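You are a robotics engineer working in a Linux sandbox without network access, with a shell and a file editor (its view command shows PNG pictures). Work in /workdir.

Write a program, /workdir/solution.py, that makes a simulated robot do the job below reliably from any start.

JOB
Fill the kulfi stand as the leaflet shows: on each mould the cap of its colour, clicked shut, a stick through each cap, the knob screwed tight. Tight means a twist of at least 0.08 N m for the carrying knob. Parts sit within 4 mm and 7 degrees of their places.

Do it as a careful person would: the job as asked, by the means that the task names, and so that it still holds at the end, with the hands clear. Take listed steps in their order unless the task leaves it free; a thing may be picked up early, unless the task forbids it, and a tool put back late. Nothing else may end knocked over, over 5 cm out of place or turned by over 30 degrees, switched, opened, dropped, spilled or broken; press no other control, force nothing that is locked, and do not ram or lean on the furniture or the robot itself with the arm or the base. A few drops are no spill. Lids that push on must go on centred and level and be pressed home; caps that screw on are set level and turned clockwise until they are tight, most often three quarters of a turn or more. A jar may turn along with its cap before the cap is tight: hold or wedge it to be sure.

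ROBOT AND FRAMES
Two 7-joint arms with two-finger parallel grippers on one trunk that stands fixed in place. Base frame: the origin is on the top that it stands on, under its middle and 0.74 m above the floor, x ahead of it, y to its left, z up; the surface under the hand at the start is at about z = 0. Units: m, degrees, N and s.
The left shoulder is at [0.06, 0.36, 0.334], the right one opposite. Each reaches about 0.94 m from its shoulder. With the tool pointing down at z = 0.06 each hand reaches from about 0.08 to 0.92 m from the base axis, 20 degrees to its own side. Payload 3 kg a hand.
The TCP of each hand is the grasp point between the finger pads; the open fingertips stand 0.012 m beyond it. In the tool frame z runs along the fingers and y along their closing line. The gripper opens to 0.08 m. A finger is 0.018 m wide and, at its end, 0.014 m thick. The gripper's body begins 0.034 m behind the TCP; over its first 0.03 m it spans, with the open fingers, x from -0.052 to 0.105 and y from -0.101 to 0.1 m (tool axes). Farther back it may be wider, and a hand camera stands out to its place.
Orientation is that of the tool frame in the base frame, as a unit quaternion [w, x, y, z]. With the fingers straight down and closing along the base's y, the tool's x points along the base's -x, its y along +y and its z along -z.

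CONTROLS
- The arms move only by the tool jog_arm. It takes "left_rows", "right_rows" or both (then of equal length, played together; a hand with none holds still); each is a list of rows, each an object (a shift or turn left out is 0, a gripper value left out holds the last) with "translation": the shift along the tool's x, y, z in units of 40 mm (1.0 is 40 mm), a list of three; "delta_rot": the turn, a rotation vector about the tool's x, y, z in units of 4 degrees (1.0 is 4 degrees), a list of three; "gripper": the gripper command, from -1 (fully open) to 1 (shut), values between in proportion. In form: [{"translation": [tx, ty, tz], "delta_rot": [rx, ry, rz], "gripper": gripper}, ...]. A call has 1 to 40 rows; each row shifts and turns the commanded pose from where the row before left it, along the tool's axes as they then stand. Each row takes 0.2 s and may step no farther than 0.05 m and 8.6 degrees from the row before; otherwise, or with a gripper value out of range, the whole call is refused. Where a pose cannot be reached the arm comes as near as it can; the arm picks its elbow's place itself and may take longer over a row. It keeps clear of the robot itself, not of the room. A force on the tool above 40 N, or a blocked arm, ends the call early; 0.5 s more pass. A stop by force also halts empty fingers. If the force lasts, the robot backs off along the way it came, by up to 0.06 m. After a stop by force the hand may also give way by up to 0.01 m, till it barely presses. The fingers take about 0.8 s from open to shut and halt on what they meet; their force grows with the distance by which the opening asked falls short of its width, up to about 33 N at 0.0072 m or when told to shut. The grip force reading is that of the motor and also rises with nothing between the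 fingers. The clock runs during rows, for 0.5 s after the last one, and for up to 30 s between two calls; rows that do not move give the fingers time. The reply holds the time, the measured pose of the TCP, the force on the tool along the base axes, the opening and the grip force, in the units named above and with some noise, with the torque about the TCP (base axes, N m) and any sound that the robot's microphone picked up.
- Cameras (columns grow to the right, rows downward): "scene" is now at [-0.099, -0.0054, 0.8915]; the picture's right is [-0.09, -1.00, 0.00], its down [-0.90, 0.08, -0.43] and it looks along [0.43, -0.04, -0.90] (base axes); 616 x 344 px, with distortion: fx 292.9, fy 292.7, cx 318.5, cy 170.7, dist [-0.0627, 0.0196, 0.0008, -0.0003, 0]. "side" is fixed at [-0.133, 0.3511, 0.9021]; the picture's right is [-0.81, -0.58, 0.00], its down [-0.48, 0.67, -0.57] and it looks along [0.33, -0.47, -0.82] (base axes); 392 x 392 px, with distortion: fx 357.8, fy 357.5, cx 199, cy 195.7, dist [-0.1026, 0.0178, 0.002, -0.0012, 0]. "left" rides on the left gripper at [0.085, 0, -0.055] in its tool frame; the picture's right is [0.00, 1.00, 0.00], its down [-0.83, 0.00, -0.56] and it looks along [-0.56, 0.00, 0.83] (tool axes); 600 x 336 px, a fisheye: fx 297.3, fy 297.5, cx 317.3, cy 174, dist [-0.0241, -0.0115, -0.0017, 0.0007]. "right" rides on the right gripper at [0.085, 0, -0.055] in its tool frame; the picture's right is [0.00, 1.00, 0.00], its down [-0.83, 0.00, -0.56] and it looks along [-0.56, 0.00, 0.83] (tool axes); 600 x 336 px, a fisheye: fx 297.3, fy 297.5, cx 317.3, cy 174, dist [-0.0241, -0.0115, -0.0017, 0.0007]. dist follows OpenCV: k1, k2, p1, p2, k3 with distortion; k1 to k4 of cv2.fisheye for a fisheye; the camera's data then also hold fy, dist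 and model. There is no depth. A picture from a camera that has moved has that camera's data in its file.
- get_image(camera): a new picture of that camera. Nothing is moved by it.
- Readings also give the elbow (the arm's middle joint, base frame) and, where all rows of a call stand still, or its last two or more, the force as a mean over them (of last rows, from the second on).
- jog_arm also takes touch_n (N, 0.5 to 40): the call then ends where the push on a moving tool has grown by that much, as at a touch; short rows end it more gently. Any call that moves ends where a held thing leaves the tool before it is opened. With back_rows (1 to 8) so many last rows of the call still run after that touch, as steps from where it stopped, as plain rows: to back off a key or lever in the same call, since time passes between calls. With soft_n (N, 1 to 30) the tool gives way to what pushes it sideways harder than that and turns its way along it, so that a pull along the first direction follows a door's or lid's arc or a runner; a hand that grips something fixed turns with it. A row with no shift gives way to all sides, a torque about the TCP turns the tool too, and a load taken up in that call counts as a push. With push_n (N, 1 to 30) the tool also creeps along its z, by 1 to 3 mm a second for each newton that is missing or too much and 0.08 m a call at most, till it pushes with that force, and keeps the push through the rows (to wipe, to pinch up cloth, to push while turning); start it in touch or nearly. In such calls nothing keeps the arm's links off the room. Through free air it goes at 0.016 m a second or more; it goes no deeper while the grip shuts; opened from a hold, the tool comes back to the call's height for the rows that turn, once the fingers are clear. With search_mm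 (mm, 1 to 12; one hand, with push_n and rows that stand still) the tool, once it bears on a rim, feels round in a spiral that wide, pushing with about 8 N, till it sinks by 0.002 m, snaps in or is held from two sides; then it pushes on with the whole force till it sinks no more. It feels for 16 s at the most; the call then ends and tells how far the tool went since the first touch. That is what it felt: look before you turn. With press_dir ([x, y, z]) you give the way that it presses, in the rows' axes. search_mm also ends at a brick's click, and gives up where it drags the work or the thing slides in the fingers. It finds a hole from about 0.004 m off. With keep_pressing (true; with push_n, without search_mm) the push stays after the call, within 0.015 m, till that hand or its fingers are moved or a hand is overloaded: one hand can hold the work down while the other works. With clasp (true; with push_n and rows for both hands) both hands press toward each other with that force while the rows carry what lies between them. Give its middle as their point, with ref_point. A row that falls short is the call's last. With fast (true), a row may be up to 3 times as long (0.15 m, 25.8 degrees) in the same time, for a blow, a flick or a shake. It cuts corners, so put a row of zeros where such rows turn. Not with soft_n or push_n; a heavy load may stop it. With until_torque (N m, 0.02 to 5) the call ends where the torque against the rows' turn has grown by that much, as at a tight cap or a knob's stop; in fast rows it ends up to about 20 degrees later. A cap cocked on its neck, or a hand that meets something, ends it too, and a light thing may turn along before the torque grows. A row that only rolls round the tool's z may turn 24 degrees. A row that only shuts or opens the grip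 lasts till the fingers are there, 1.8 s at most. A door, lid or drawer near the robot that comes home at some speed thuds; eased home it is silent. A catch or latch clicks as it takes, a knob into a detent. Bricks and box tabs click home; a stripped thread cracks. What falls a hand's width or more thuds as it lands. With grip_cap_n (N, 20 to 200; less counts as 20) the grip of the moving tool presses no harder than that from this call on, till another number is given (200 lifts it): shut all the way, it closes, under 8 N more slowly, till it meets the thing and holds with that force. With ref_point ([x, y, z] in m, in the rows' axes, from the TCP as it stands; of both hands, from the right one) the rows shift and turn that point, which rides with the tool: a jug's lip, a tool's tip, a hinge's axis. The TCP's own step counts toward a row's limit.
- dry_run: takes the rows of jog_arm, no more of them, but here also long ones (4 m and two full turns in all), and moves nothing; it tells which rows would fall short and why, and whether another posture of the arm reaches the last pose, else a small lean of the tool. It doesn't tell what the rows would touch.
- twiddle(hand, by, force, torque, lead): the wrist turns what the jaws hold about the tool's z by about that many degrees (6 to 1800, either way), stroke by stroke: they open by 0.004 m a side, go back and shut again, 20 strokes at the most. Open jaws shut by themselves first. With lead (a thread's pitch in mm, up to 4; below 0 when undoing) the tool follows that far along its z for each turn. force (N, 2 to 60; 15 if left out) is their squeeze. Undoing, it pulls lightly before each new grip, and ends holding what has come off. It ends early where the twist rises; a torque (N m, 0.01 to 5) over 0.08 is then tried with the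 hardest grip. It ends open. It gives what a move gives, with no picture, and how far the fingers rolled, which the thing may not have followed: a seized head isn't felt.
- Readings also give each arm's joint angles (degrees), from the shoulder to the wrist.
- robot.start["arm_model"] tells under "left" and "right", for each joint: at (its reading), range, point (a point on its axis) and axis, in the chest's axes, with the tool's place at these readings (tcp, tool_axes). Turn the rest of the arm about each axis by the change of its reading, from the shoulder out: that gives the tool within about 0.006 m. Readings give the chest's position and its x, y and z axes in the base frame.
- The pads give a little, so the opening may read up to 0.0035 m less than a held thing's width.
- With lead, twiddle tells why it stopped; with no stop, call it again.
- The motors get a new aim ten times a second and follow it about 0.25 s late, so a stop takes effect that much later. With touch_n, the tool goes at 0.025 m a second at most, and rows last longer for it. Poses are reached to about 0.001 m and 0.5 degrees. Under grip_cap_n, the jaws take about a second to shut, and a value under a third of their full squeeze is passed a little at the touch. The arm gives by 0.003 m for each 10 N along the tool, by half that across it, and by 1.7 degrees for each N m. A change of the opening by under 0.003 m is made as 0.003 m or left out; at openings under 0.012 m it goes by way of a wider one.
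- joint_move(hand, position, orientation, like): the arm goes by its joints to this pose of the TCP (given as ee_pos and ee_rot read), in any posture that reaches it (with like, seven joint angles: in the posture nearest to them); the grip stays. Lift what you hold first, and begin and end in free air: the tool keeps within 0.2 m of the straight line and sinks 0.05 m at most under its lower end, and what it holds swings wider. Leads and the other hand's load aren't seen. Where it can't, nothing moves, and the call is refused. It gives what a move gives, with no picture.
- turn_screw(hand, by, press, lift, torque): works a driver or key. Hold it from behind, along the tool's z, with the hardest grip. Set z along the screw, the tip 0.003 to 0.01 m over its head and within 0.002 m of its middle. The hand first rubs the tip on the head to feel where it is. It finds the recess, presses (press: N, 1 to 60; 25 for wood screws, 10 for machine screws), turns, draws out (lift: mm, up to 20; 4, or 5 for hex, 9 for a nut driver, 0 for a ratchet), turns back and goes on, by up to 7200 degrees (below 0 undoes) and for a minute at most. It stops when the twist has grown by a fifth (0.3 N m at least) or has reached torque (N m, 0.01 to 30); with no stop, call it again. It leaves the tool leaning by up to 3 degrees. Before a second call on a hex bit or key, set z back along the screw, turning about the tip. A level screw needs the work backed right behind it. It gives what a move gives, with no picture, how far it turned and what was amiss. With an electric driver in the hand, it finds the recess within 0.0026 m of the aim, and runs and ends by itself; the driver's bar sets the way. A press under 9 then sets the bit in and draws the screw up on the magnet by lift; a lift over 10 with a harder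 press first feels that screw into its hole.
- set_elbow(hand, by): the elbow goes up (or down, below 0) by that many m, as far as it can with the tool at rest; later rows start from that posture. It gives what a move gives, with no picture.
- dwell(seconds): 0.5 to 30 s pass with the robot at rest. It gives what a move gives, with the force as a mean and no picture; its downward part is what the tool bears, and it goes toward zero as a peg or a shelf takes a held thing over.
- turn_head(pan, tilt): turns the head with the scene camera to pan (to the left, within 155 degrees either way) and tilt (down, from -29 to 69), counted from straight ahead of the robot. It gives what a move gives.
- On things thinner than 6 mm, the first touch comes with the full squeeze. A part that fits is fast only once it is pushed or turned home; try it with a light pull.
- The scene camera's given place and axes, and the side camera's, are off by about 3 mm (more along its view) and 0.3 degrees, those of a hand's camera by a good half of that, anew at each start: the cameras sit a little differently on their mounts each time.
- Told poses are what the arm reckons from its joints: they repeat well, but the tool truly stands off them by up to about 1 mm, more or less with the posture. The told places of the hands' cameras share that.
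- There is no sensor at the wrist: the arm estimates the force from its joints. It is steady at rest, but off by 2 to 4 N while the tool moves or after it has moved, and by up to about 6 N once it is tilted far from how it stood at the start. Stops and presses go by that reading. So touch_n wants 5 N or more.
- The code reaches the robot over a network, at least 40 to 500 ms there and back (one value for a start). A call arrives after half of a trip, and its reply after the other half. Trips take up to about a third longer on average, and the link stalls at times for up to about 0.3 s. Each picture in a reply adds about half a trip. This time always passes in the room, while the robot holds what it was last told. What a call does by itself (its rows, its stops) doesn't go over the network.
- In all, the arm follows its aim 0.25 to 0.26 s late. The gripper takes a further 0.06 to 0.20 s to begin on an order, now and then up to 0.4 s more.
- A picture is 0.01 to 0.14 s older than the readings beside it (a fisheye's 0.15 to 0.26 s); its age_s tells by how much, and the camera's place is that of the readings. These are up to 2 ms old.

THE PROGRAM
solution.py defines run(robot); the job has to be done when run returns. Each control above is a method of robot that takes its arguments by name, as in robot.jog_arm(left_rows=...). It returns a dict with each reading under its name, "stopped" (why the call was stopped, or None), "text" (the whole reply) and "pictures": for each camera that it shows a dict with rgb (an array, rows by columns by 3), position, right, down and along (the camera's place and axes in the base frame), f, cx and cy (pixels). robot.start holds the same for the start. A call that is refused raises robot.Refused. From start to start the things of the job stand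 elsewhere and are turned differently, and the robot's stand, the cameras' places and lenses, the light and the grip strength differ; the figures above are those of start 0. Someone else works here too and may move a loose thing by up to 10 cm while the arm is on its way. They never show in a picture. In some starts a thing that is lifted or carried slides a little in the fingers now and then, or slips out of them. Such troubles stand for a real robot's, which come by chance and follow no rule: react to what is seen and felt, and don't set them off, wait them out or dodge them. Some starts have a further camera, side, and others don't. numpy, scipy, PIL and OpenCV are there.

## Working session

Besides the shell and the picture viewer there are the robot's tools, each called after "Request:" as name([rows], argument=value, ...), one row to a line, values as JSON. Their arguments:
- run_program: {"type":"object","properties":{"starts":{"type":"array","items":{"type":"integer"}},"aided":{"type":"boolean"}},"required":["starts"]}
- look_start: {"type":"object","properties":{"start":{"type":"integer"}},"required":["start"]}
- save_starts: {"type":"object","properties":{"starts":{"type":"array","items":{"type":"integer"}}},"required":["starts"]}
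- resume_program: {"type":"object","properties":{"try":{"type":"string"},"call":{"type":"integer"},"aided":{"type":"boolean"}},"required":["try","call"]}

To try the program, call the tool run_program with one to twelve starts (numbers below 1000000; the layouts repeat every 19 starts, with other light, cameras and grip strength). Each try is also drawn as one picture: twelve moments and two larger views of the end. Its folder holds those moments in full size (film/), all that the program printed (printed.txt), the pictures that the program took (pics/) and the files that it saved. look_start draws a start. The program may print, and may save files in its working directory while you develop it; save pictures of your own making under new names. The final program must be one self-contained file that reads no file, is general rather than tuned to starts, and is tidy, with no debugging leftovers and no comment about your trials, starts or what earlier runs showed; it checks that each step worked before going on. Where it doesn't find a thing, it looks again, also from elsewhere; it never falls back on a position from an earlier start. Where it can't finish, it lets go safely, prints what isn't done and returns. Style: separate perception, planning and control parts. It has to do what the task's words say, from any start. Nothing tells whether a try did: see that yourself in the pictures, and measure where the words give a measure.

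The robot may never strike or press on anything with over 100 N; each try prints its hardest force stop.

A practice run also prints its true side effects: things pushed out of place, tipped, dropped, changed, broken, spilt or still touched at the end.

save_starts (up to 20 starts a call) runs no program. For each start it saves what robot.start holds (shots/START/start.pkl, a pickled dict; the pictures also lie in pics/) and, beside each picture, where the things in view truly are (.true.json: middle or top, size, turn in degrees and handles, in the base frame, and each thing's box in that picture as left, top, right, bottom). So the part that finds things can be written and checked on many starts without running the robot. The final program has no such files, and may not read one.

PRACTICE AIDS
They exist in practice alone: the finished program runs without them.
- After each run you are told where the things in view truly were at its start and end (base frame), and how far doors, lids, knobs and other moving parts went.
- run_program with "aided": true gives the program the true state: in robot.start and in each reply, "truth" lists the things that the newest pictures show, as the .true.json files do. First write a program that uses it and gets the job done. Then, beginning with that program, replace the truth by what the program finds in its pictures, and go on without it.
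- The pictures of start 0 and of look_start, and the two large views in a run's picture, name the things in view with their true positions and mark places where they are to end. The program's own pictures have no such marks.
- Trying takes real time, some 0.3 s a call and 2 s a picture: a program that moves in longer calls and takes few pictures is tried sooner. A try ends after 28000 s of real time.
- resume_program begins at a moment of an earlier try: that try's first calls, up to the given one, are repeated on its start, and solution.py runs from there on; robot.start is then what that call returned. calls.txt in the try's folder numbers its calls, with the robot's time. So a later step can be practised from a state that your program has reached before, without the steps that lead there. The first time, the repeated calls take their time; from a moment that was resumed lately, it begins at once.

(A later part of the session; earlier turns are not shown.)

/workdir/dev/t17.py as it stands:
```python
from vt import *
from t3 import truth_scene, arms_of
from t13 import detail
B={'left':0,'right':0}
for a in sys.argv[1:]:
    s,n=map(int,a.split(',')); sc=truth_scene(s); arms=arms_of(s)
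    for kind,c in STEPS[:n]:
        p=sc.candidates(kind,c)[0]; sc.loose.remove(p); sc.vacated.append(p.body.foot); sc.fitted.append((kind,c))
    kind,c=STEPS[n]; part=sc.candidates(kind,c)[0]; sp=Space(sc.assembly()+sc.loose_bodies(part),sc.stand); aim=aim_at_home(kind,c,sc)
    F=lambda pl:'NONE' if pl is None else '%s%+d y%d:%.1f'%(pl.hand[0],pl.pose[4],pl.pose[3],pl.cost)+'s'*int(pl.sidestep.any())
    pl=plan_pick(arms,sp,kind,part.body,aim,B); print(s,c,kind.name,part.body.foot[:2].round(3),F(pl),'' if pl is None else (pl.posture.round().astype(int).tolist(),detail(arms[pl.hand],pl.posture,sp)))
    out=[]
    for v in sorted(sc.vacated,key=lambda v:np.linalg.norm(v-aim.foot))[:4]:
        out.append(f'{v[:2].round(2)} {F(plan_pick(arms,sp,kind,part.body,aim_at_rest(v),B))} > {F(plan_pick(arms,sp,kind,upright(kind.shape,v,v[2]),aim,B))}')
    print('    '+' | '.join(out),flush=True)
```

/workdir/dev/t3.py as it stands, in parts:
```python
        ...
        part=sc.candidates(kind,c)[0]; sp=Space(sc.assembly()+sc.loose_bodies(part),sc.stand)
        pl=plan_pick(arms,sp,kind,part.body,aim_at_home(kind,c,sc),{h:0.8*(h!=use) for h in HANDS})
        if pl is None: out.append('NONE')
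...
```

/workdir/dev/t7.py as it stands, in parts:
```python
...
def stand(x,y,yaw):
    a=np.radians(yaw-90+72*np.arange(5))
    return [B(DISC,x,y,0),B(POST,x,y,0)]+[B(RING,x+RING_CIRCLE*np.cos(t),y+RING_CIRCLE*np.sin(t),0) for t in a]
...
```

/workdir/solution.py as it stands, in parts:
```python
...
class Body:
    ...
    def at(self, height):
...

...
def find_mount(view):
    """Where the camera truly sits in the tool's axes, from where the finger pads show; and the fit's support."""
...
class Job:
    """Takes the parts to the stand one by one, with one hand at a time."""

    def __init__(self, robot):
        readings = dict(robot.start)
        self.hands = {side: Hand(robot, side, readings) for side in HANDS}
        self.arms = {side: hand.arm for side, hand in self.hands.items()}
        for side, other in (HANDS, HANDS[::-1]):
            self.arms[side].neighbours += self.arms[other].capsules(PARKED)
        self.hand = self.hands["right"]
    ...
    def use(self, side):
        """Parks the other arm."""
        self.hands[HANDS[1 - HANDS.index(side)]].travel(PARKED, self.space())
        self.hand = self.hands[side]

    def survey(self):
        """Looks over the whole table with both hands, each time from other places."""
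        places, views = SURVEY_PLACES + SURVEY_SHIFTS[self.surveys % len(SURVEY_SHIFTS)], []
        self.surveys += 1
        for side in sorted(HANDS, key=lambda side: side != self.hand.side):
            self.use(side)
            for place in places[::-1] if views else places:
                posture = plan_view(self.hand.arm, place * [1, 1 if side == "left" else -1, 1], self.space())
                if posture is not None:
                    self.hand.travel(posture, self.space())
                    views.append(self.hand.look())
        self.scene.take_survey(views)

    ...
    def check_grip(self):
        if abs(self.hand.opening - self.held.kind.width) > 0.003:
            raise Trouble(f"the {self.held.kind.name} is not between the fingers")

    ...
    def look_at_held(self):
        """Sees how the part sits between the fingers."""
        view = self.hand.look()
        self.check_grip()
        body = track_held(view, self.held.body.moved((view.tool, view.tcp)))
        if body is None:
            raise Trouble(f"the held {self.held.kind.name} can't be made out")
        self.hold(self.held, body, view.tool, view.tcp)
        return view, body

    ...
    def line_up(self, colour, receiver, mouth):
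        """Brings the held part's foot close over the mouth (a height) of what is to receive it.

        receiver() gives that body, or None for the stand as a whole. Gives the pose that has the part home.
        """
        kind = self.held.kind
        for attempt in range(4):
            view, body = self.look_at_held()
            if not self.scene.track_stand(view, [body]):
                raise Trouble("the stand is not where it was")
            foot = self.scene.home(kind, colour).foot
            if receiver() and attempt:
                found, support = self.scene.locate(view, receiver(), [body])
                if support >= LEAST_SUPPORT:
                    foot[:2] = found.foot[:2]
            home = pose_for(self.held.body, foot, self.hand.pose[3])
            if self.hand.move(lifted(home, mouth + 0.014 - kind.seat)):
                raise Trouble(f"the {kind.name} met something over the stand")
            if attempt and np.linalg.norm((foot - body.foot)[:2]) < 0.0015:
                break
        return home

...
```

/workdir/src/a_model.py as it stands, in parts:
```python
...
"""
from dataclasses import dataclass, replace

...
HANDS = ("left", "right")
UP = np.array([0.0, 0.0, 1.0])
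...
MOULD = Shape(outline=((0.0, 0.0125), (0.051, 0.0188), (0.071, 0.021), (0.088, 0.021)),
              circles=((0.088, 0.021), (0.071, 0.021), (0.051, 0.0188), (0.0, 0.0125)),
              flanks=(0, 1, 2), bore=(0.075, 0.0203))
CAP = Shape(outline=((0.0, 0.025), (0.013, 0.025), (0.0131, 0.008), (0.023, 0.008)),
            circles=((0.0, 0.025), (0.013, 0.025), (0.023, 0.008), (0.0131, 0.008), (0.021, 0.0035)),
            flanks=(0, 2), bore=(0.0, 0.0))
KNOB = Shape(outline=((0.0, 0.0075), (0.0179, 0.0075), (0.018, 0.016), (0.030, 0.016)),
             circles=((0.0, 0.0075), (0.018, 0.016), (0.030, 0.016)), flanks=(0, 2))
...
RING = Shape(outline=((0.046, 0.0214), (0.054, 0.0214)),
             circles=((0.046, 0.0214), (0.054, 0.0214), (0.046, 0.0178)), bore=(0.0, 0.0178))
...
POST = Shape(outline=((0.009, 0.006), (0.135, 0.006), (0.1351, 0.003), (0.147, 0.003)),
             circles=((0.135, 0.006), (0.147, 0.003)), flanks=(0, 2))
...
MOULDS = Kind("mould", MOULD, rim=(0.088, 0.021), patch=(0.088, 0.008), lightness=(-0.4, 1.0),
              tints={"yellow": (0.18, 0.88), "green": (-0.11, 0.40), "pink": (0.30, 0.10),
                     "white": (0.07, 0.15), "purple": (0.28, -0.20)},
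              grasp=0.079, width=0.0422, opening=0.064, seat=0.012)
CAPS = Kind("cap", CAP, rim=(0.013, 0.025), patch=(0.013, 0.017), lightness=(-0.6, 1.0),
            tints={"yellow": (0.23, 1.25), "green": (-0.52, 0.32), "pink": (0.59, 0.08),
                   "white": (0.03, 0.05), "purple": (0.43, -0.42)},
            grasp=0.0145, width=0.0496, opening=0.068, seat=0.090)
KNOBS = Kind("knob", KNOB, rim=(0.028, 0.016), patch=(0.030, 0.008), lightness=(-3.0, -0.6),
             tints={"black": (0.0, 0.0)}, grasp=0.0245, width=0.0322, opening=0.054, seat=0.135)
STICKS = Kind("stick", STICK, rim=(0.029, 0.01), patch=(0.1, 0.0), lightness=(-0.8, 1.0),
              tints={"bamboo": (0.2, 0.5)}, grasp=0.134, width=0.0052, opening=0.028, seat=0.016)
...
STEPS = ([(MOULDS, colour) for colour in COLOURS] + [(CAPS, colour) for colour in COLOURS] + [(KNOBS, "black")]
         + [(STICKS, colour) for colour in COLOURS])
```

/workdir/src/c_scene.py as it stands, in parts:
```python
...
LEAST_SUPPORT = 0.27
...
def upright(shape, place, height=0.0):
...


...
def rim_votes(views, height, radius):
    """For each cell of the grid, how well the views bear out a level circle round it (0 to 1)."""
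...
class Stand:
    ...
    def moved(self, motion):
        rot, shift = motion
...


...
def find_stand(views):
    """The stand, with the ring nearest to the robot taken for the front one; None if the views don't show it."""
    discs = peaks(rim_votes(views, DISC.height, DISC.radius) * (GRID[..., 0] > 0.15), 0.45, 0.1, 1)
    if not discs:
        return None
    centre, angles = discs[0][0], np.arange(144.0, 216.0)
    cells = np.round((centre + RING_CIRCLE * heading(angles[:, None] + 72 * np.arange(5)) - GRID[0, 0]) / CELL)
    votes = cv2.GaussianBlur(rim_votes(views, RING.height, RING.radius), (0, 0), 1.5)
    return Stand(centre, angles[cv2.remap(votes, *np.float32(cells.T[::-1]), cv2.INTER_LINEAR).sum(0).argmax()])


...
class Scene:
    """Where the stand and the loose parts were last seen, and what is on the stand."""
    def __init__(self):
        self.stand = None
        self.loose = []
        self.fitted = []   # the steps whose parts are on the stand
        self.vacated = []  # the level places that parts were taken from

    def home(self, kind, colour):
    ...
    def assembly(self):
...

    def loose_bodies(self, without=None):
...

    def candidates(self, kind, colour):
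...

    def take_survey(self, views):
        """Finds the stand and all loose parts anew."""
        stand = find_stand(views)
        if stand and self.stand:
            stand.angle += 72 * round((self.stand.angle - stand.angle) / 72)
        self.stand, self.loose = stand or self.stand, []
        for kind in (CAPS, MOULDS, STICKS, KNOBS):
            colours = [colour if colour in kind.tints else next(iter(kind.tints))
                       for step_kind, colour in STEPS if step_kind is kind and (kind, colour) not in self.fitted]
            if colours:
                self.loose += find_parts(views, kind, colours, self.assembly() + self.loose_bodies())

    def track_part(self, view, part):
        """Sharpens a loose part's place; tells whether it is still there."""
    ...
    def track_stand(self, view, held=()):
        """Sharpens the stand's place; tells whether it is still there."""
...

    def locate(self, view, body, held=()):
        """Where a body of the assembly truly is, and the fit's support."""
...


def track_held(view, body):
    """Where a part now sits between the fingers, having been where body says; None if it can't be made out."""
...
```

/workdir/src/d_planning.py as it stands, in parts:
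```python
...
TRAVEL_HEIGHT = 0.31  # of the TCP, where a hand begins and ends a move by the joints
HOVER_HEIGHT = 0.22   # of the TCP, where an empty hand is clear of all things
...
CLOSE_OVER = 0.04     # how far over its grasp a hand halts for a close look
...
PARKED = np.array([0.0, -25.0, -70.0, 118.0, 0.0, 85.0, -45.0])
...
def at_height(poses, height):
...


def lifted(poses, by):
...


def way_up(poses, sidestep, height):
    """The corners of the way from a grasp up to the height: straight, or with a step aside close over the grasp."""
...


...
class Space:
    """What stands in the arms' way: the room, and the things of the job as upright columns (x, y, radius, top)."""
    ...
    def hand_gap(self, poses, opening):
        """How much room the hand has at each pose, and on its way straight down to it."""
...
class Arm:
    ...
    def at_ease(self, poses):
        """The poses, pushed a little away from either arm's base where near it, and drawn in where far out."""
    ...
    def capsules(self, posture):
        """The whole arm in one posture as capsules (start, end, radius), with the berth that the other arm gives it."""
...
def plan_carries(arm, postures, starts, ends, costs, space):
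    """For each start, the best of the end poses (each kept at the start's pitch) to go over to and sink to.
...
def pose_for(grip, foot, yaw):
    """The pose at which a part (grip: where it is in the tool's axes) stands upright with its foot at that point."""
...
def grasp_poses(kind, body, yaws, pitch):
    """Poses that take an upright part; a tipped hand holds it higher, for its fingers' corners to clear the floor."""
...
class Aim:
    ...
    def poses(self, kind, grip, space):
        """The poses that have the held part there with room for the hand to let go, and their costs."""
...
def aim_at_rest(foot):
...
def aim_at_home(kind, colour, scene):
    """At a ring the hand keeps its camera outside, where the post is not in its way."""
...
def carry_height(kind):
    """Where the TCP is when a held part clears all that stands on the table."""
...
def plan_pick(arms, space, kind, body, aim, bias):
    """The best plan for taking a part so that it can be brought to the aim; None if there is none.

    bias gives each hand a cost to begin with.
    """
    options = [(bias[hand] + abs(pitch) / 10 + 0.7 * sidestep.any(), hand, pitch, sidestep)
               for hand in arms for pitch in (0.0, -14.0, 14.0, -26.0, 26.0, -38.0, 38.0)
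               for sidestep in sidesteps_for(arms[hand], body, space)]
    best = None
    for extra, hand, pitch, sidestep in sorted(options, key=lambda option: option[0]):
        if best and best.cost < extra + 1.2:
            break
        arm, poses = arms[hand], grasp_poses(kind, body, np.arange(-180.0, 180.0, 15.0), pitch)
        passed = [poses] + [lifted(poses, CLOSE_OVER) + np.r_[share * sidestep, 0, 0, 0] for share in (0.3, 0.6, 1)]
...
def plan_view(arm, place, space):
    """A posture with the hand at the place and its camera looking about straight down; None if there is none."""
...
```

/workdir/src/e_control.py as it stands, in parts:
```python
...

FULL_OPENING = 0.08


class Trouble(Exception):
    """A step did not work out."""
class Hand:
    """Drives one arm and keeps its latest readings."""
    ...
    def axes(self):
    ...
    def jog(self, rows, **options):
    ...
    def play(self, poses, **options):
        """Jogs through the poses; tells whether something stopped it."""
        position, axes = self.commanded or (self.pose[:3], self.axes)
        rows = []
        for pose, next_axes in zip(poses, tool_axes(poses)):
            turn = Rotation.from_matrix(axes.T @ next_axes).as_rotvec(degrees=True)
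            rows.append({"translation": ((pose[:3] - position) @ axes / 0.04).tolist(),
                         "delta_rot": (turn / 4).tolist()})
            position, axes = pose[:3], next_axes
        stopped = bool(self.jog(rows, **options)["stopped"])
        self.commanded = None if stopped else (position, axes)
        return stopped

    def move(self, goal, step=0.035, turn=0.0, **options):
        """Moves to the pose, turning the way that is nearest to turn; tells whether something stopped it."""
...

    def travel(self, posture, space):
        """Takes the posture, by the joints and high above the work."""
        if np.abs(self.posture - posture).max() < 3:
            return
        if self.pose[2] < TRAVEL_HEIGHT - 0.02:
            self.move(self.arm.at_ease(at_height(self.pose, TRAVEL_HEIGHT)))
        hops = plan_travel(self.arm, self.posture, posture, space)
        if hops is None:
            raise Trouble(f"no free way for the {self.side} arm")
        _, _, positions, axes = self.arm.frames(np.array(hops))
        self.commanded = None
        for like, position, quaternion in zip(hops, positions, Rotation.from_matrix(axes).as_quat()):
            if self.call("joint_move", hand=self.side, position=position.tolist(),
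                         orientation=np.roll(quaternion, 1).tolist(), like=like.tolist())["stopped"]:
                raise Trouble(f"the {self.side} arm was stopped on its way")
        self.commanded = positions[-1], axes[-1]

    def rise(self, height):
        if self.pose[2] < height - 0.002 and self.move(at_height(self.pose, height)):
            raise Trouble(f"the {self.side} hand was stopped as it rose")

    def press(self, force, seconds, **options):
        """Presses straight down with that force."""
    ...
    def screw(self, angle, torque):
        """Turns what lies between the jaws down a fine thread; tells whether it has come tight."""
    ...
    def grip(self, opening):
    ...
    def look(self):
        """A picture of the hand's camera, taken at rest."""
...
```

```bash
cd /workdir; sed -n '/== yellow-cap/,/== green-cap/p' runs/015_start3/trace.txt | cut -c1-250 | tail -32
```

```text
166 t239.1 l jog t_rows=2 ouch_n=7.0 [ 0.3615 -0.341   0.019 ] [29.8  0.2] F[ 1.1 -0.5 -0.2] w0.0679 q[76,66,-15,63,17,54,89]  
167 t240.6 l jog t_rows=1 [ 0.3614 -0.3409  0.0189] [29.8  0.2] F[ 1.1 -0.4 -0.3] w0.0499 q[76,66,-15,63,17,54,89]  
168 t242.4 l jog t_rows=6 [ 0.361  -0.3399  0.1991] [29.8  0.2] F[ 0.8 -0.3 -0.6] w0.0499 q[77,49,-17,66,14,67,90]  
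169 t245.0 l jog t_rows=9 [ 0.3387 -0.0693  0.199 ] [11.6  0.4] F[-0.4 -1.6 -0.4] w0.0499 q[78,5,-21,134,3,41,66]  
   picture 35 yellow-cap look_at_held<line_up
      truth: yellow mould cap [0.362, -0.341, 0.016] -> [0.339, -0.07, 0.196] tilt 0 yaw -106.0
      fit track_held n1 r8 support 0.64 foot [ 0.3394 -0.0694  0.1827] moved [-0.9  0.1  1.3] turn [ 0.1  1.3 -0. ]
      fit track_held n1 r30 support 0.65 foot [ 0.3394 -0.0694  0.1827] moved [-0.9  0.1  1.3] turn [ 0.1  1.4 -0. ]
      fit track_stand n17 r10 support 0.42 foot [ 0.4007 -0.058   0.    ] moved [-0.4 -0.8  0. ] turn [ 0.   0.  -0.1]
172 t248.3 l jog t_rows=3 [ 0.3368 -0.0709  0.1301] [11.7 -1. ] F[-0.3 -0.4  1. ] w0.0499 q[80,14,-22,135,9,31,63]  
   picture 36 yellow-cap look_at_held<line_up
      truth: yellow mould cap [0.339, -0.07, 0.196] -> [0.337, -0.071, 0.127] tilt 1 yaw -106.0
      fit track_held n1 r8 support 0.61 foot [ 0.338  -0.0706  0.1142] moved [-0.1 -0.   0.1] turn [ 0.1 -0.1  0. ]
      fit track_held n1 r30 support 0.61 foot [ 0.338  -0.0706  0.1142] moved [-0.1 -0.   0.1] turn [ 0.1 -0.1  0. ]
      fit track_stand n17 r10 support 0.42 foot [ 0.4009 -0.0574  0.    ] moved [0.2 0.6 0. ] turn [0.  0.  0.1]
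      fit locate n1 r6 support 0.55 foot [ 0.3383 -0.0703  0.012 ] moved [0. 0. 0.] turn [0. 0. 0.]
175 t251.2 l jog t_rows=1 [ 0.3368 -0.0698  0.1302] [11.7 -0.9] F[-0.1  0.6  0.7] w0.0499 q[80,14,-22,136,9,31,63]  
176 t252.2 l jog t_rows=1 ouch_n=7.0 [ 0.3366 -0.0701  0.1203] [11.7 -0.9] F[-1.6 -0.9  0.9] w0.0499 q[80,16,-21,135,10,30,62]  
177 t255.3 l jog t_rows=11 ouch_n=7.0 [ 0.3373 -0.0712  0.1062] [11.7 -0.9] F[-0.6  0.1  2.5] w0.0499 q[79,18,-20,135,11,28,61]  ["stopped in row 11 (left hand): the force on the tool changed by as much as was asked; the commanded pose now lies on th
178 t257.5 l jog t_rows=8 push_n=12 [ 0.3375 -0.0713  0.1059] [11.7 -0.9] F[-2.   1.8 10.2] w0.0499 q[79,18,-20,135,11,28,61]  
179 t259.2 l jog t_rows=1 [ 0.3376 -0.0712  0.106 ] [11.6 -0.9] F[-0.2  0.3  0. ] w0.0679 q[78,18,-20,135,11,28,61]  
180 t260.0 l jog t_rows=1 [ 0.3369 -0.0712  0.1182] [11.6  0. ] F[-0.6 -3.4 -2.3] w0.0679 q[78,16,-20,135,11,30,61]  
181 t260.9 l jog t_rows=1 [ 0.3379 -0.0705  0.1228] [11.7 -0.1] F[-0.9 -0.6 -0.6] w0.0679 q[78,16,-20,135,10,31,62]  
182 t262.1 l jog t_rows=1 [ 0.3379 -0.0703  0.1232] [11.7 -0.1] F[-1.2  0.1 -1.6] w0.0226 q[78,16,-20,135,10,31,62]  
183 t264.1 l jog t_rows=8 ouch_n=7.0 [ 0.3376 -0.0705  0.1164] [11.7 -0.1] F[-1.1  0.2  1.8] w0.0226 q[78,16,-20,135,11,30,61]  ["stopped in row 7 (left hand): the force on the tool changed by as much as was asked; the commanded pose now lies on the 
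184 t267.1 l jog t_rows=12 push_n=30 [ 0.3384 -0.0715  0.1151] [11.7 -0. ] F[-3.8  7.1 29.6] w0.0235 q[78,17,-20,134,11,30,61]  ['heard: snap']
185 t268.6 l jog t_rows=4 [ 0.3375 -0.0698  0.208 ] [11.7 -0.1] F[-0.2 -0.1 -0.4] w0.0226 q[79,4,-22,134,2,42,67]  
186 t269.4 l jog t_rows=1 [ 0.3381 -0.0717  0.2196] [11.7  0. ] F[ 0.5 -0.6 -1.9] w0.0226 q[79,3,-22,133,2,44,68]  
   picture 37 yellow-cap take_step<take_step
      truth: yellow mould cap [0.337, -0.071, 0.127] -> [0.338, -0.071, 0.102] tilt 0 yaw -106.0
      fit track_stand n18 r10 support 0.43 foot [ 0.4008 -0.0582  0.    ] moved [-0.1 -0.8  0. ] turn [ 0.   0.  -0.1]
== green-cap
```

```bash
cd /workdir; python3 - <<'EOF'
def rep(a,b):
    global s
    assert s.count(a)==1,(s.count(a),a); s=s.replace(a,b)
p='src/d_planning.py'; s=open(p).read()
rep('''    bias gives each hand a cost to begin with.
    """
    options = [(bias[hand] + abs(pitch)''','''    bias(hand, pitch) gives a cost to begin with.
    """
    options = [(bias(hand, pitch) + abs(pitch)''')
open(p,'w').write(s)
for p in ('dev/t3.py',):
    s=open(p).read(); rep("{h:0.8*(h!=use) for h in HANDS}","lambda h,p:0.8*(h!=use)"); open(p,'w').write(s)
p='dev/t17.py'; s=open(p).read(); rep("B={'left':0,'right':0}","B=lambda h,p:0"); open(p,'w').write(s)

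p='src/c_scene.py'; s=open(p).read()
rep('''    votes = cv2.GaussianBlur(rim_votes(views, RING.height, RING.radius), (0, 0), 1.5)
''','''    rims = [(RING.height, RING.radius)] + [(kind.seat + kind.rim[0], kind.rim[1]) for kind in (MOULDS, CAPS)]
    votes = cv2.GaussianBlur(np.max([rim_votes(views, *rim) for rim in rims], 0), (0, 0), 1.5)
''')
rep('''        self.vacated = []  # the level places that parts were taken from
''','''        self.vacated = []  # the parts that were taken, as they stood
''')
rep('''    def take_survey(self''','''    def free_places(self, kind):
        """Where a part of the kind can be stood: where one was taken from and nothing has come since."""
        return [part.body.foot for part in self.vacated if (part.kind is STICKS) == (kind is STICKS)
                and all(np.linalg.norm((body.foot - part.body.foot)[:2]) > body.shape.radius + kind.shape.radius + 0.008
                        for body in self.assembly() + self.loose_bodies())]

    def take_survey(self''')
open(p,'w').write(s)

p='src/e_control.py'; s=open(p).read()
rep('''        stopped = bool(self.jog(rows, **options)["stopped"])
        self.commanded = None if stopped else (position, axes)
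        return stopped
''','''        reply = self.jog(rows, **options)
        self.commanded = None if reply["stopped"] or "out of reach" in reply["text"] else (position, axes)
        return bool(reply["stopped"])
''')
rep('''    def travel(self, posture, space):''','''    def go(self, goal, **options):
        """A move through free air."""
        if self.move(goal, **options):
            raise Trouble(f"the {self.side} hand was stopped: {self.readings['stopped']}")

    def rise(self, height):
        if self.pose[2] < height - 0.002:
            self.go(at_height(self.pose, height))

    def feel_down(self, pose, slowly_from=0.008):
        """Sinks to a little below the pose, ending at a touch; tells whether there was one."""
        if self.pose[2] > pose[2] + slowly_from + 0.002 and self.move(lifted(pose, slowly_from), touch_n=GUARD):
            return True
        return self.move(lifted(pose, -0.004), step=0.002, touch_n=GUARD)

    def travel(self, posture, space):''')
rep('''    def rise(self, height):
        if self.pose[2] < height - 0.002 and self.move(at_height(self.pose, height)):
            raise Trouble(f"the {self.side} hand was stopped as it rose")

''','')
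rep('''            self.move(self.arm.at_ease(at_height(self.pose, TRAVEL_HEIGHT)))
''','''            self.rise(HOVER_HEIGHT)
            self.go(self.arm.at_ease(at_height(self.pose, TRAVEL_HEIGHT)))
''')
rep('''FULL_OPENING = 0.08
''','''FULL_OPENING = 0.08
GUARD = 7.0  # N: the push at which a careful move ends
''')
open(p,'w').write(s)
EOF
cat > src/f_job.py <<'EOF'


# ======================================================================================
# The job
# ======================================================================================

SURVEY_PLACES = np.array([[0.39, 0.07, 0.35], [0.29, 0.21, 0.35], [0.39, 0.33, 0.35]])  # of the left hand
SURVEY_SHIFTS = np.array([[0.0, 0.0, 0.0], [-0.04, 0.05, -0.03], [0.03, -0.04, 0.03]])
FINGERTIP = 0.012  # how far the fingers reach beyond the TCP
TIGHT = 0.15       # N m
ATTEMPTS = 6


class Job:
    """Takes the parts to the stand one by one, with one hand at a time."""

    def __init__(self, robot):
        readings = dict(robot.start)
        self.hands = {side: Hand(robot, side, readings) for side in HANDS}
        self.arms = {side: hand.arm for side, hand in self.hands.items()}
        for side, other in (HANDS, HANDS[::-1]):
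            self.arms[side].neighbours += self.arms[other].capsules(PARKED)
        self.hand = self.hands["right"]
        self.scene = Scene()
        self.surveys = 0
        self.held = None   # the part in the hand, with its body in the tool's axes
        self.way_out = []  # the corners of the way up from a grasp, while the hand is on it
        self.tried = []    # the hands and pitches that the present step was tried with
        self.faults = {}   # by step, why it is not done

    def space(self, without=None):
        return Space(self.scene.assembly() + self.scene.loose_bodies(without), self.scene.stand)

    # ---- looking about

    def get_ready(self):
        for hand in self.hands.values():
            hand.rise(0.34)
            mount, support = find_mount(hand.look())
            if support > 0.4:
                hand.mount = mount
        self.use("left")

    def use(self, side):
        """Parks the other arm."""
        self.hands[HANDS[1 - HANDS.index(side)]].travel(PARKED, self.space())
        self.hand = self.hands[side]

    def survey(self):
        """Looks over the whole table with both hands, each time from other places."""
        places, views = SURVEY_PLACES + SURVEY_SHIFTS[self.surveys % len(SURVEY_SHIFTS)], []
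        self.surveys += 1
        for side in sorted(HANDS, key=lambda side: side != self.hand.side):
            self.use(side)
            for place in places[::-1] if views else places:
                posture = plan_view(self.hand.arm, place * [1, 1 if side == "left" else -1, 1], self.space())
                if posture is not None:
                    self.hand.travel(posture, self.space())
                    views.append(self.hand.look())
        self.scene.take_survey(views)

    # ---- taking, carrying and setting down

    def held_body(self):
        return self.held.body.moved((self.hand.axes, self.hand.pose[:3]))

    def hold(self, part, body, axes, tcp):
        self.held = replace(part, body=body.moved((axes.T, -axes.T @ tcp)))

    def is_gripping(self):
        return self.held is not None and abs(self.hand.opening - self.held.kind.width) < 0.003

    def check_grip(self):
        if not self.is_gripping():
            raise Trouble(f"the {self.held.kind.name} is not between the fingers")

    def plan_for(self, part, aim, body=None):
        def bias(hand, pitch):
            return 0.8 * (hand != self.hand.side) + 0.7 * self.tried.count((hand, pitch))

        return plan_pick(self.arms, self.space(part), part.kind, body or part.body, aim, bias)

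    def sight(self, part, pose):
        """Looks at a loose part; gives the grasp pose for where it is now."""
        if not self.scene.track_part(self.hand.look(), part):
            raise Trouble(f"the {part.colour} {part.kind.name} is not where it was")
        return grasp_poses(part.kind, part.body, [pose[3]], pose[4])[0]

    def pick(self, part, plan):
        """Takes a loose part and lifts it clear of all else."""
        self.tried.append((plan.hand, plan.pose[4]))
        self.use(plan.hand)
        hand, kind = self.hand, part.kind
        hand.travel(plan.posture, self.space())
        hand.grip(kind.opening)
        self.way_out = way_up(plan.pose, plan.sidestep, HOVER_HEIGHT)
        hand.go(self.way_out[-1])
        pose = self.sight(part, plan.pose)
        for corner in way_up(pose, plan.sidestep, HOVER_HEIGHT)[-2:0:-1] + [lifted(pose, CLOSE_OVER)]:
            hand.go(corner)
        hand.go(self.sight(part, pose), touch_n=GUARD)
        self.scene.loose.remove(part)
        self.scene.vacated.append(part)
        hand.grip(0.0)
        self.hold(part, part.body, hand.axes, hand.pose[:3])
        self.held.body.foot[1] = 0.0
        self.check_grip()
        self.leave(carry_height(kind))
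        self.check_grip()

    def leave(self, height=HOVER_HEIGHT):
        """Takes the hand up to the height, the way that it came."""
        for corner in self.way_out[:-1]:
            if corner[2] > self.hand.pose[2] - 0.01:
                self.hand.go(corner)
        self.way_out = []
        self.hand.rise(height)

    def carry(self, aims):
        """Takes the lifted part over the aim that is best to reach; gives that aim."""
        hand, kind, space, options = self.hand, self.held.kind, self.space(), []
        for aim in aims:
            ends, costs = aim.poses(kind, self.held.body, space)
            if len(ends):
                goals, costs = plan_carries(hand.arm, hand.posture[None], hand.pose[None], ends, costs, space)
                options.append((costs[0], goals[0], aim))
        cost, goal, aim = min(options, key=lambda option: option[0], default=(np.inf, None, None))
        if not np.isfinite(cost):
            raise Trouble(f"there is no way to carry the {kind.name}")
        hand.go(at_height(goal, hand.pose[2]), turn=goal[3] - hand.pose[3])
        self.check_grip()
        return aim

    def look_at_held(self):
        """Sees how the part sits between the fingers."""
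        view = self.hand.look()
        self.check_grip()
        body = track_held(view, self.held.body.moved((view.tool, view.tcp)))
        if body is None:
            raise Trouble(f"the held {self.held.kind.name} can't be made out")
        self.hold(self.held, body, view.tool, view.tcp)
        return view, body

    def release(self):
        self.hand.grip(self.held.kind.opening)
        self.held = None

    def set_down(self, places):
        """Stands the lifted part at one of the places."""
        foot = self.carry([aim_at_rest(place) for place in places]).foot
        with suppress(Trouble):
            self.look_at_held()
        self.check_grip()
        rest = pose_for(self.held.body, foot, self.hand.pose[3])
        self.hand.go(lifted(rest, CLOSE_OVER + 0.01))
        self.hand.feel_down(rest)
        self.scene.loose.append(replace(self.held, body=upright(self.held.kind.shape, foot, foot[2])))
        self.release()
        self.leave()

    def shift(self, part, aim):
        """Moves a part that can't go to its aim in one grasp to a place from which it can."""
        for place in sorted(self.scene.free_places(part.kind), key=lambda place: np.linalg.norm(place - aim.foot)):
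            plan = self.plan_for(part, aim_at_rest(place))
            if plan and self.plan_for(part, aim, upright(part.kind.shape, place, place[2])):
                self.pick(part, plan)
                self.set_down([place])
                return self.scene.loose[-1]
        raise Trouble(f"there is no way to take the {part.colour} {part.kind.name}")

    def fetch(self, kind, colour):
        """Brings a part over its home on the stand."""
        parts = self.scene.candidates(kind, colour)
        if self.scene.stand is None or not parts:
            raise Trouble(f"the {kind.name if self.scene.stand else 'stand'} is not to be seen")
        aim = aim_at_home(kind, colour, self.scene)
        for part in parts:
            plan = self.plan_for(part, aim)
            if plan:
                break
        else:
            part = self.shift(part, aim)
            plan = self.plan_for(part, aim)
        if plan is None:
            raise Trouble(f"there is no way to take the {part.colour} {kind.name}")
        self.pick(part, plan)
        self.carry([aim])

    # ---- fitting

    def line_up(self, colour, mouth, receiver=None):
        """Brings the held part's foot close over the mouth (a height) of its home; gives the pose that has it home.

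        receiver() gives the body that is to take the part, where that can be seen on its own.
        """
        kind = self.held.kind
        for attempt in range(5):
            view, body = self.look_at_held()
            if not self.scene.track_stand(view, [body]):
                raise Trouble("the stand is not where it was")
            foot = self.scene.home(kind, colour).foot
            if receiver and attempt:
                found, support = self.scene.locate(view, receiver(), [body])
                if support >= LEAST_SUPPORT:
                    foot[:2] = found.foot[:2]
            home = pose_for(self.held.body, foot, self.hand.pose[3])
            if self.space().hand_gap(home[None], kind.opening)[0] < 0.0:
                raise Trouble(f"the {kind.name} has slid so far that the hand has no room at the stand")
            self.hand.go(lifted(home, mouth + 0.014 - kind.seat))
            if attempt and np.linalg.norm((foot - body.foot)[:2]) < 0.0015:
                break
        return home

    def insert(self, colour, mouth, depth, receiver=None):
        """Lowers the held part onto or into its home, till its foot is at least as low as the depth (a height)."""
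        kind = self.held.kind
        for _ in range(3):
            home = self.line_up(colour, mouth, receiver)
            self.hand.feel_down(lifted(home, mouth - kind.seat), 0.008) or self.hand.feel_down(home)
            if self.held_body().foot[2] > depth:
                self.hand.press(8, 2, search_mm=3)
            self.check_grip()
            if self.held_body().foot[2] <= depth:
                return
            self.hand.rise(home[2] + mouth + 0.014 - kind.seat)
        raise Trouble(f"the {kind.name} did not go into its place")

    def fingertips_onto(self, point, opening):
        """Sets the fingertips on a level top at the point; gives how much higher than that they meet it."""
        top = np.r_[point + FINGERTIP * UP, self.hand.pose[3], 0.0]
        self.hand.go(lifted(top, 0.01))
        self.hand.grip(opening)
        touched = self.hand.feel_down(top)
        return self.hand.pose[2] - top[2] if touched else -np.inf

    def fit_mould(self, colour):
        self.insert(colour, RING.height, MOULDS.seat + 0.003)
        self.release()

    def fit_cap(self, colour):
        self.hand.sounds.clear()
        self.insert(colour, MOULDS.seat + MOULD.height, CAPS.seat + 0.005, lambda: self.scene.home(MOULDS, colour))
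        top = np.r_[self.held_body().foot[:2], CAPS.seat + CAPS.rim[0]]
        self.release()
        self.scene.fitted.append((CAPS, colour))
        for force in (30, 30):
            self.fingertips_onto(top, 0.023)
            self.hand.press(force, 2.4)
            if any("snap" in sound for sound in self.hand.sounds):
                return
        self.faults[CAPS, colour] = "it is on, but did not click"

    def fit_knob(self, colour):
        self.insert(colour, POST.height, POST.height - 0.003, lambda: upright(POST, self.scene.stand.centre))
        head = self.held_body().at(KNOBS.grasp)
        self.release()
        self.scene.fitted.append((KNOBS, colour))
        self.hand.go([*head, self.hand.pose[3], 0.0])
        if not any(self.hand.screw(900, TIGHT) for _ in range(6)):
            self.faults[KNOBS, colour] = "it is on, but did not come tight"
        self.fingertips_onto(np.r_[self.hand.pose[:2], KNOBS.seat + KNOB.height], 0.012)

    def fit_stick(self, colour):
        self.insert(colour, CAPS.seat + CAP.height, STICKS.seat + 0.004, lambda: self.scene.home(CAPS, colour))
        self.release()

    def take_step(self, kind, colour):
        self.fetch(kind, colour)
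        {MOULDS: self.fit_mould, CAPS: self.fit_cap, KNOBS: self.fit_knob, STICKS: self.fit_stick}[kind](colour)
        if (kind, colour) not in self.scene.fitted:
            self.scene.fitted.append((kind, colour))
        self.leave()
        view = self.hand.look()
        self.scene.track_stand(view)
        self.scene.locate(view, self.scene.home(kind, colour))

    # ---- the whole

    def let_go(self):
        """Ends with the hand empty and clear of the work; what it still holds is stood at a free place."""
        if self.is_gripping():
            with suppress(Trouble):
                self.leave(carry_height(self.held.kind))
                self.set_down(self.scene.free_places(self.held.kind))
        if self.held:
            self.release()
        self.leave()

    def see_through(self, kind, colour):
        """Takes a step; after a trouble it looks about anew and tries again."""
        self.tried = []
        for _ in range(ATTEMPTS):
            try:
                self.take_step(kind, colour)
                return
            except Trouble as trouble:
                print(f"{colour} {kind.name}: {trouble}; looking again")
                cause = str(trouble)
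            self.let_go()
            self.survey()
            if (kind, colour) in self.scene.fitted:
                break
        self.faults[kind, colour] = cause

    def do(self):
        self.get_ready()
        self.survey()
        for kind, colour in STEPS:
            below = {CAPS: MOULDS, STICKS: CAPS}.get(kind)
            if below and (below, colour) not in self.scene.fitted:
                self.faults[kind, colour] = f"its {below.name} is missing"
            else:
                self.see_through(kind, colour)
        self.hand.travel(PARKED, self.space())


def run(robot):
    job = Job(robot)
    try:
        job.do()
    except Trouble as trouble:
        print(f"Stopped: {trouble}")
    for kind, colour in STEPS:
        if (kind, colour) in job.faults or (kind, colour) not in job.scene.fitted:
            print(f"Not done: {colour} {kind.name} ({job.faults.get((kind, colour), 'not reached')})")
EOF
sed -i 's/^from dataclasses import dataclass, replace/from contextlib import suppress\nfrom dataclasses import dataclass, replace/' src/a_model.py
dev/build.sh dev/harness.py; python3 -m pyflakes solution.py 2>/dev/null | head
```

```text
(no output)
```

Request:
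run_program(starts=[4,13], aided=true)

```text
start 4: the program ran to its end; ended at 983 s after 548 calls; force stops 0; side effects: none; picture: runs/020_start4/film.png
truly, at the start (base frame, m): kulfi stand middle [0.422, 0.033, 0.074], turned -87.0 degrees; mango mould middle [0.287, 0.214, 0.048], turned -91.0 degrees; bamboo stick middle [0.454, -0.173, 0.074], turned -88.0 degrees; pista mould middle [0.43, 0.371, 0.048], turned -91.0 degrees; bamboo stick middle [0.456, -0.223, 0.074], turned -88.0 degrees; rose mould middle [0.363, 0.283, 0.048], turned -91.0 degrees; bamboo stick middle [0.458, -0.273, 0.074], turned -88.0 degrees; malai mould middle [0.471, 0.219, 0.048], turned -145.0 degrees; bamboo stick middle [0.46, -0.323, 0.074], turned -88.0 degrees; jamun mould middle [0.241, 0.395, 0.048], turned 15.0 degrees; bamboo stick middle [0.462, -0.373, 0.074], turned -88.0 degrees; yellow mould cap middle [0.357, -0.257, 0.016], turned -88.0 degrees; green mould cap middle [0.268, -0.266, 0.016], turned -88.0 degrees; pink mould cap middle [0.359, -0.172, 0.016], turned -88.0 degrees; white mould cap middle [0.269, -0.181, 0.016], turned -88.0 degrees; purple mould cap middle [0.276, -0.351, 0.016], turned -88.0 degrees
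truly, at the end (base frame, m): kulfi stand middle [0.422, 0.033, 0.074], turned -87.0 degrees; mango mould middle [0.358, 0.029, 0.056], turned -117.0 degrees; bamboo stick middle [0.357, 0.029, 0.086], turned -23.0 degrees; pista mould middle [0.406, -0.03, 0.056], turned -120.0 degrees; bamboo stick middle [0.398, 0.092, 0.086], turned -81.0 degrees; rose mould middle [0.475, -0.002, 0.056], turned -93.0 degrees; bamboo stick middle [0.473, 0.073, 0.086], turned 12.0 degrees; malai mould middle [0.472, 0.074, 0.056], turned -151.0 degrees; bamboo stick middle [0.448, 0.021, 0.08], turned -78.0 degrees; jamun mould middle [0.399, 0.092, 0.056], turned 131.0 degrees; bamboo stick middle [0.406, -0.03, 0.086], turned -87.0 degrees; yellow mould cap middle [0.358, 0.029, 0.102], turned -130.0 degrees; green mould cap middle [0.406, -0.03, 0.102], turned 135.0 degrees; pink mould cap middle [0.475, -0.002, 0.102], turned 105.0 degrees; white mould cap middle [0.472, 0.074, 0.102], turned -93.0 degrees; purple mould cap middle [0.399, 0.092, 0.102], turned -21.0 degrees

start 13: the program ran to its end; ended at 1219 s after 630 calls; force stops 0; side effects: none; picture: runs/020_start13/film.png
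truly, at the start (base frame, m): kulfi stand middle [0.405, 0.063, 0.074], turned 72.0 degrees; mango mould middle [0.293, 0.273, 0.048], turned -87.0 degrees; bamboo stick middle [0.46, -0.137, 0.074], turned -89.0 degrees; pista mould middle [0.425, 0.44, 0.048], turned -87.0 degrees; bamboo stick middle [0.461, -0.187, 0.074], turned -89.0 degrees; rose mould middle [0.364, 0.347, 0.048], turned -87.0 degrees; bamboo stick middle [0.463, -0.237, 0.074], turned -89.0 degrees; malai mould middle [0.413, 0.265, 0.048], turned -131.0 degrees; bamboo stick middle [0.464, -0.287, 0.074], turned -89.0 degrees; jamun mould middle [0.321, 0.409, 0.048], turned 135.0 degrees; bamboo stick middle [0.465, -0.337, 0.074], turned -89.0 degrees; yellow mould cap middle [0.362, -0.22, 0.016], turned -89.0 degrees; green mould cap middle [0.272, -0.227, 0.016], turned -89.0 degrees; pink mould cap middle [0.365, -0.135, 0.016], turned -89.0 degrees; white mould cap middle [0.275, -0.142, 0.016], turned -89.0 degrees; purple mould cap middle [0.279, -0.312, 0.016], turned -89.0 degrees
truly, at the end (base frame, m): kulfi stand middle [0.405, 0.063, 0.074], turned 72.0 degrees; mango mould middle [0.344, 0.043, 0.056], turned -86.0 degrees; bamboo stick middle [0.344, 0.043, 0.086], turned -11.0 degrees; pista mould middle [0.405, -0.002, 0.056], turned 150.0 degrees; bamboo stick middle [0.443, 0.115, 0.086], turned 55.0 degrees; rose mould middle [0.466, 0.043, 0.056], turned -88.0 degrees; bamboo stick middle [0.367, 0.115, 0.086], turned -86.0 degrees; malai mould middle [0.443, 0.115, 0.056], turned -122.0 degrees; bamboo stick middle [0.465, 0.043, 0.086], turned -46.0 degrees; jamun mould middle [0.367, 0.115, 0.056], turned -27.0 degrees; bamboo stick middle [0.405, -0.003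, 0.086], turned -84.0 degrees; yellow mould cap middle [0.344, 0.043, 0.102], turned -116.0 degrees; green mould cap middle [0.405, -0.002, 0.102], turned -109.0 degrees; pink mould cap middle [0.466, 0.043, 0.102], turned 118.0 degrees; white mould cap middle [0.443, 0.115, 0.102], turned -89.0 degrees; purple mould cap middle [0.367, 0.115, 0.102], turned -98.0 degrees
green cap: the green cap is not where it was; looking again
pink cap: the left hand was stopped: stopped in row 2 (left hand): the force on the tool changed by as much as was asked; the commanded pose now lies on the row's line, as far along as the tool got; looking again
pink cap: the right hand was stopped: stopped in row 2 (right hand): the force on the tool changed by as much as was asked; the commanded pose now lies on the row's line, as far along as the tool got; looking again
```

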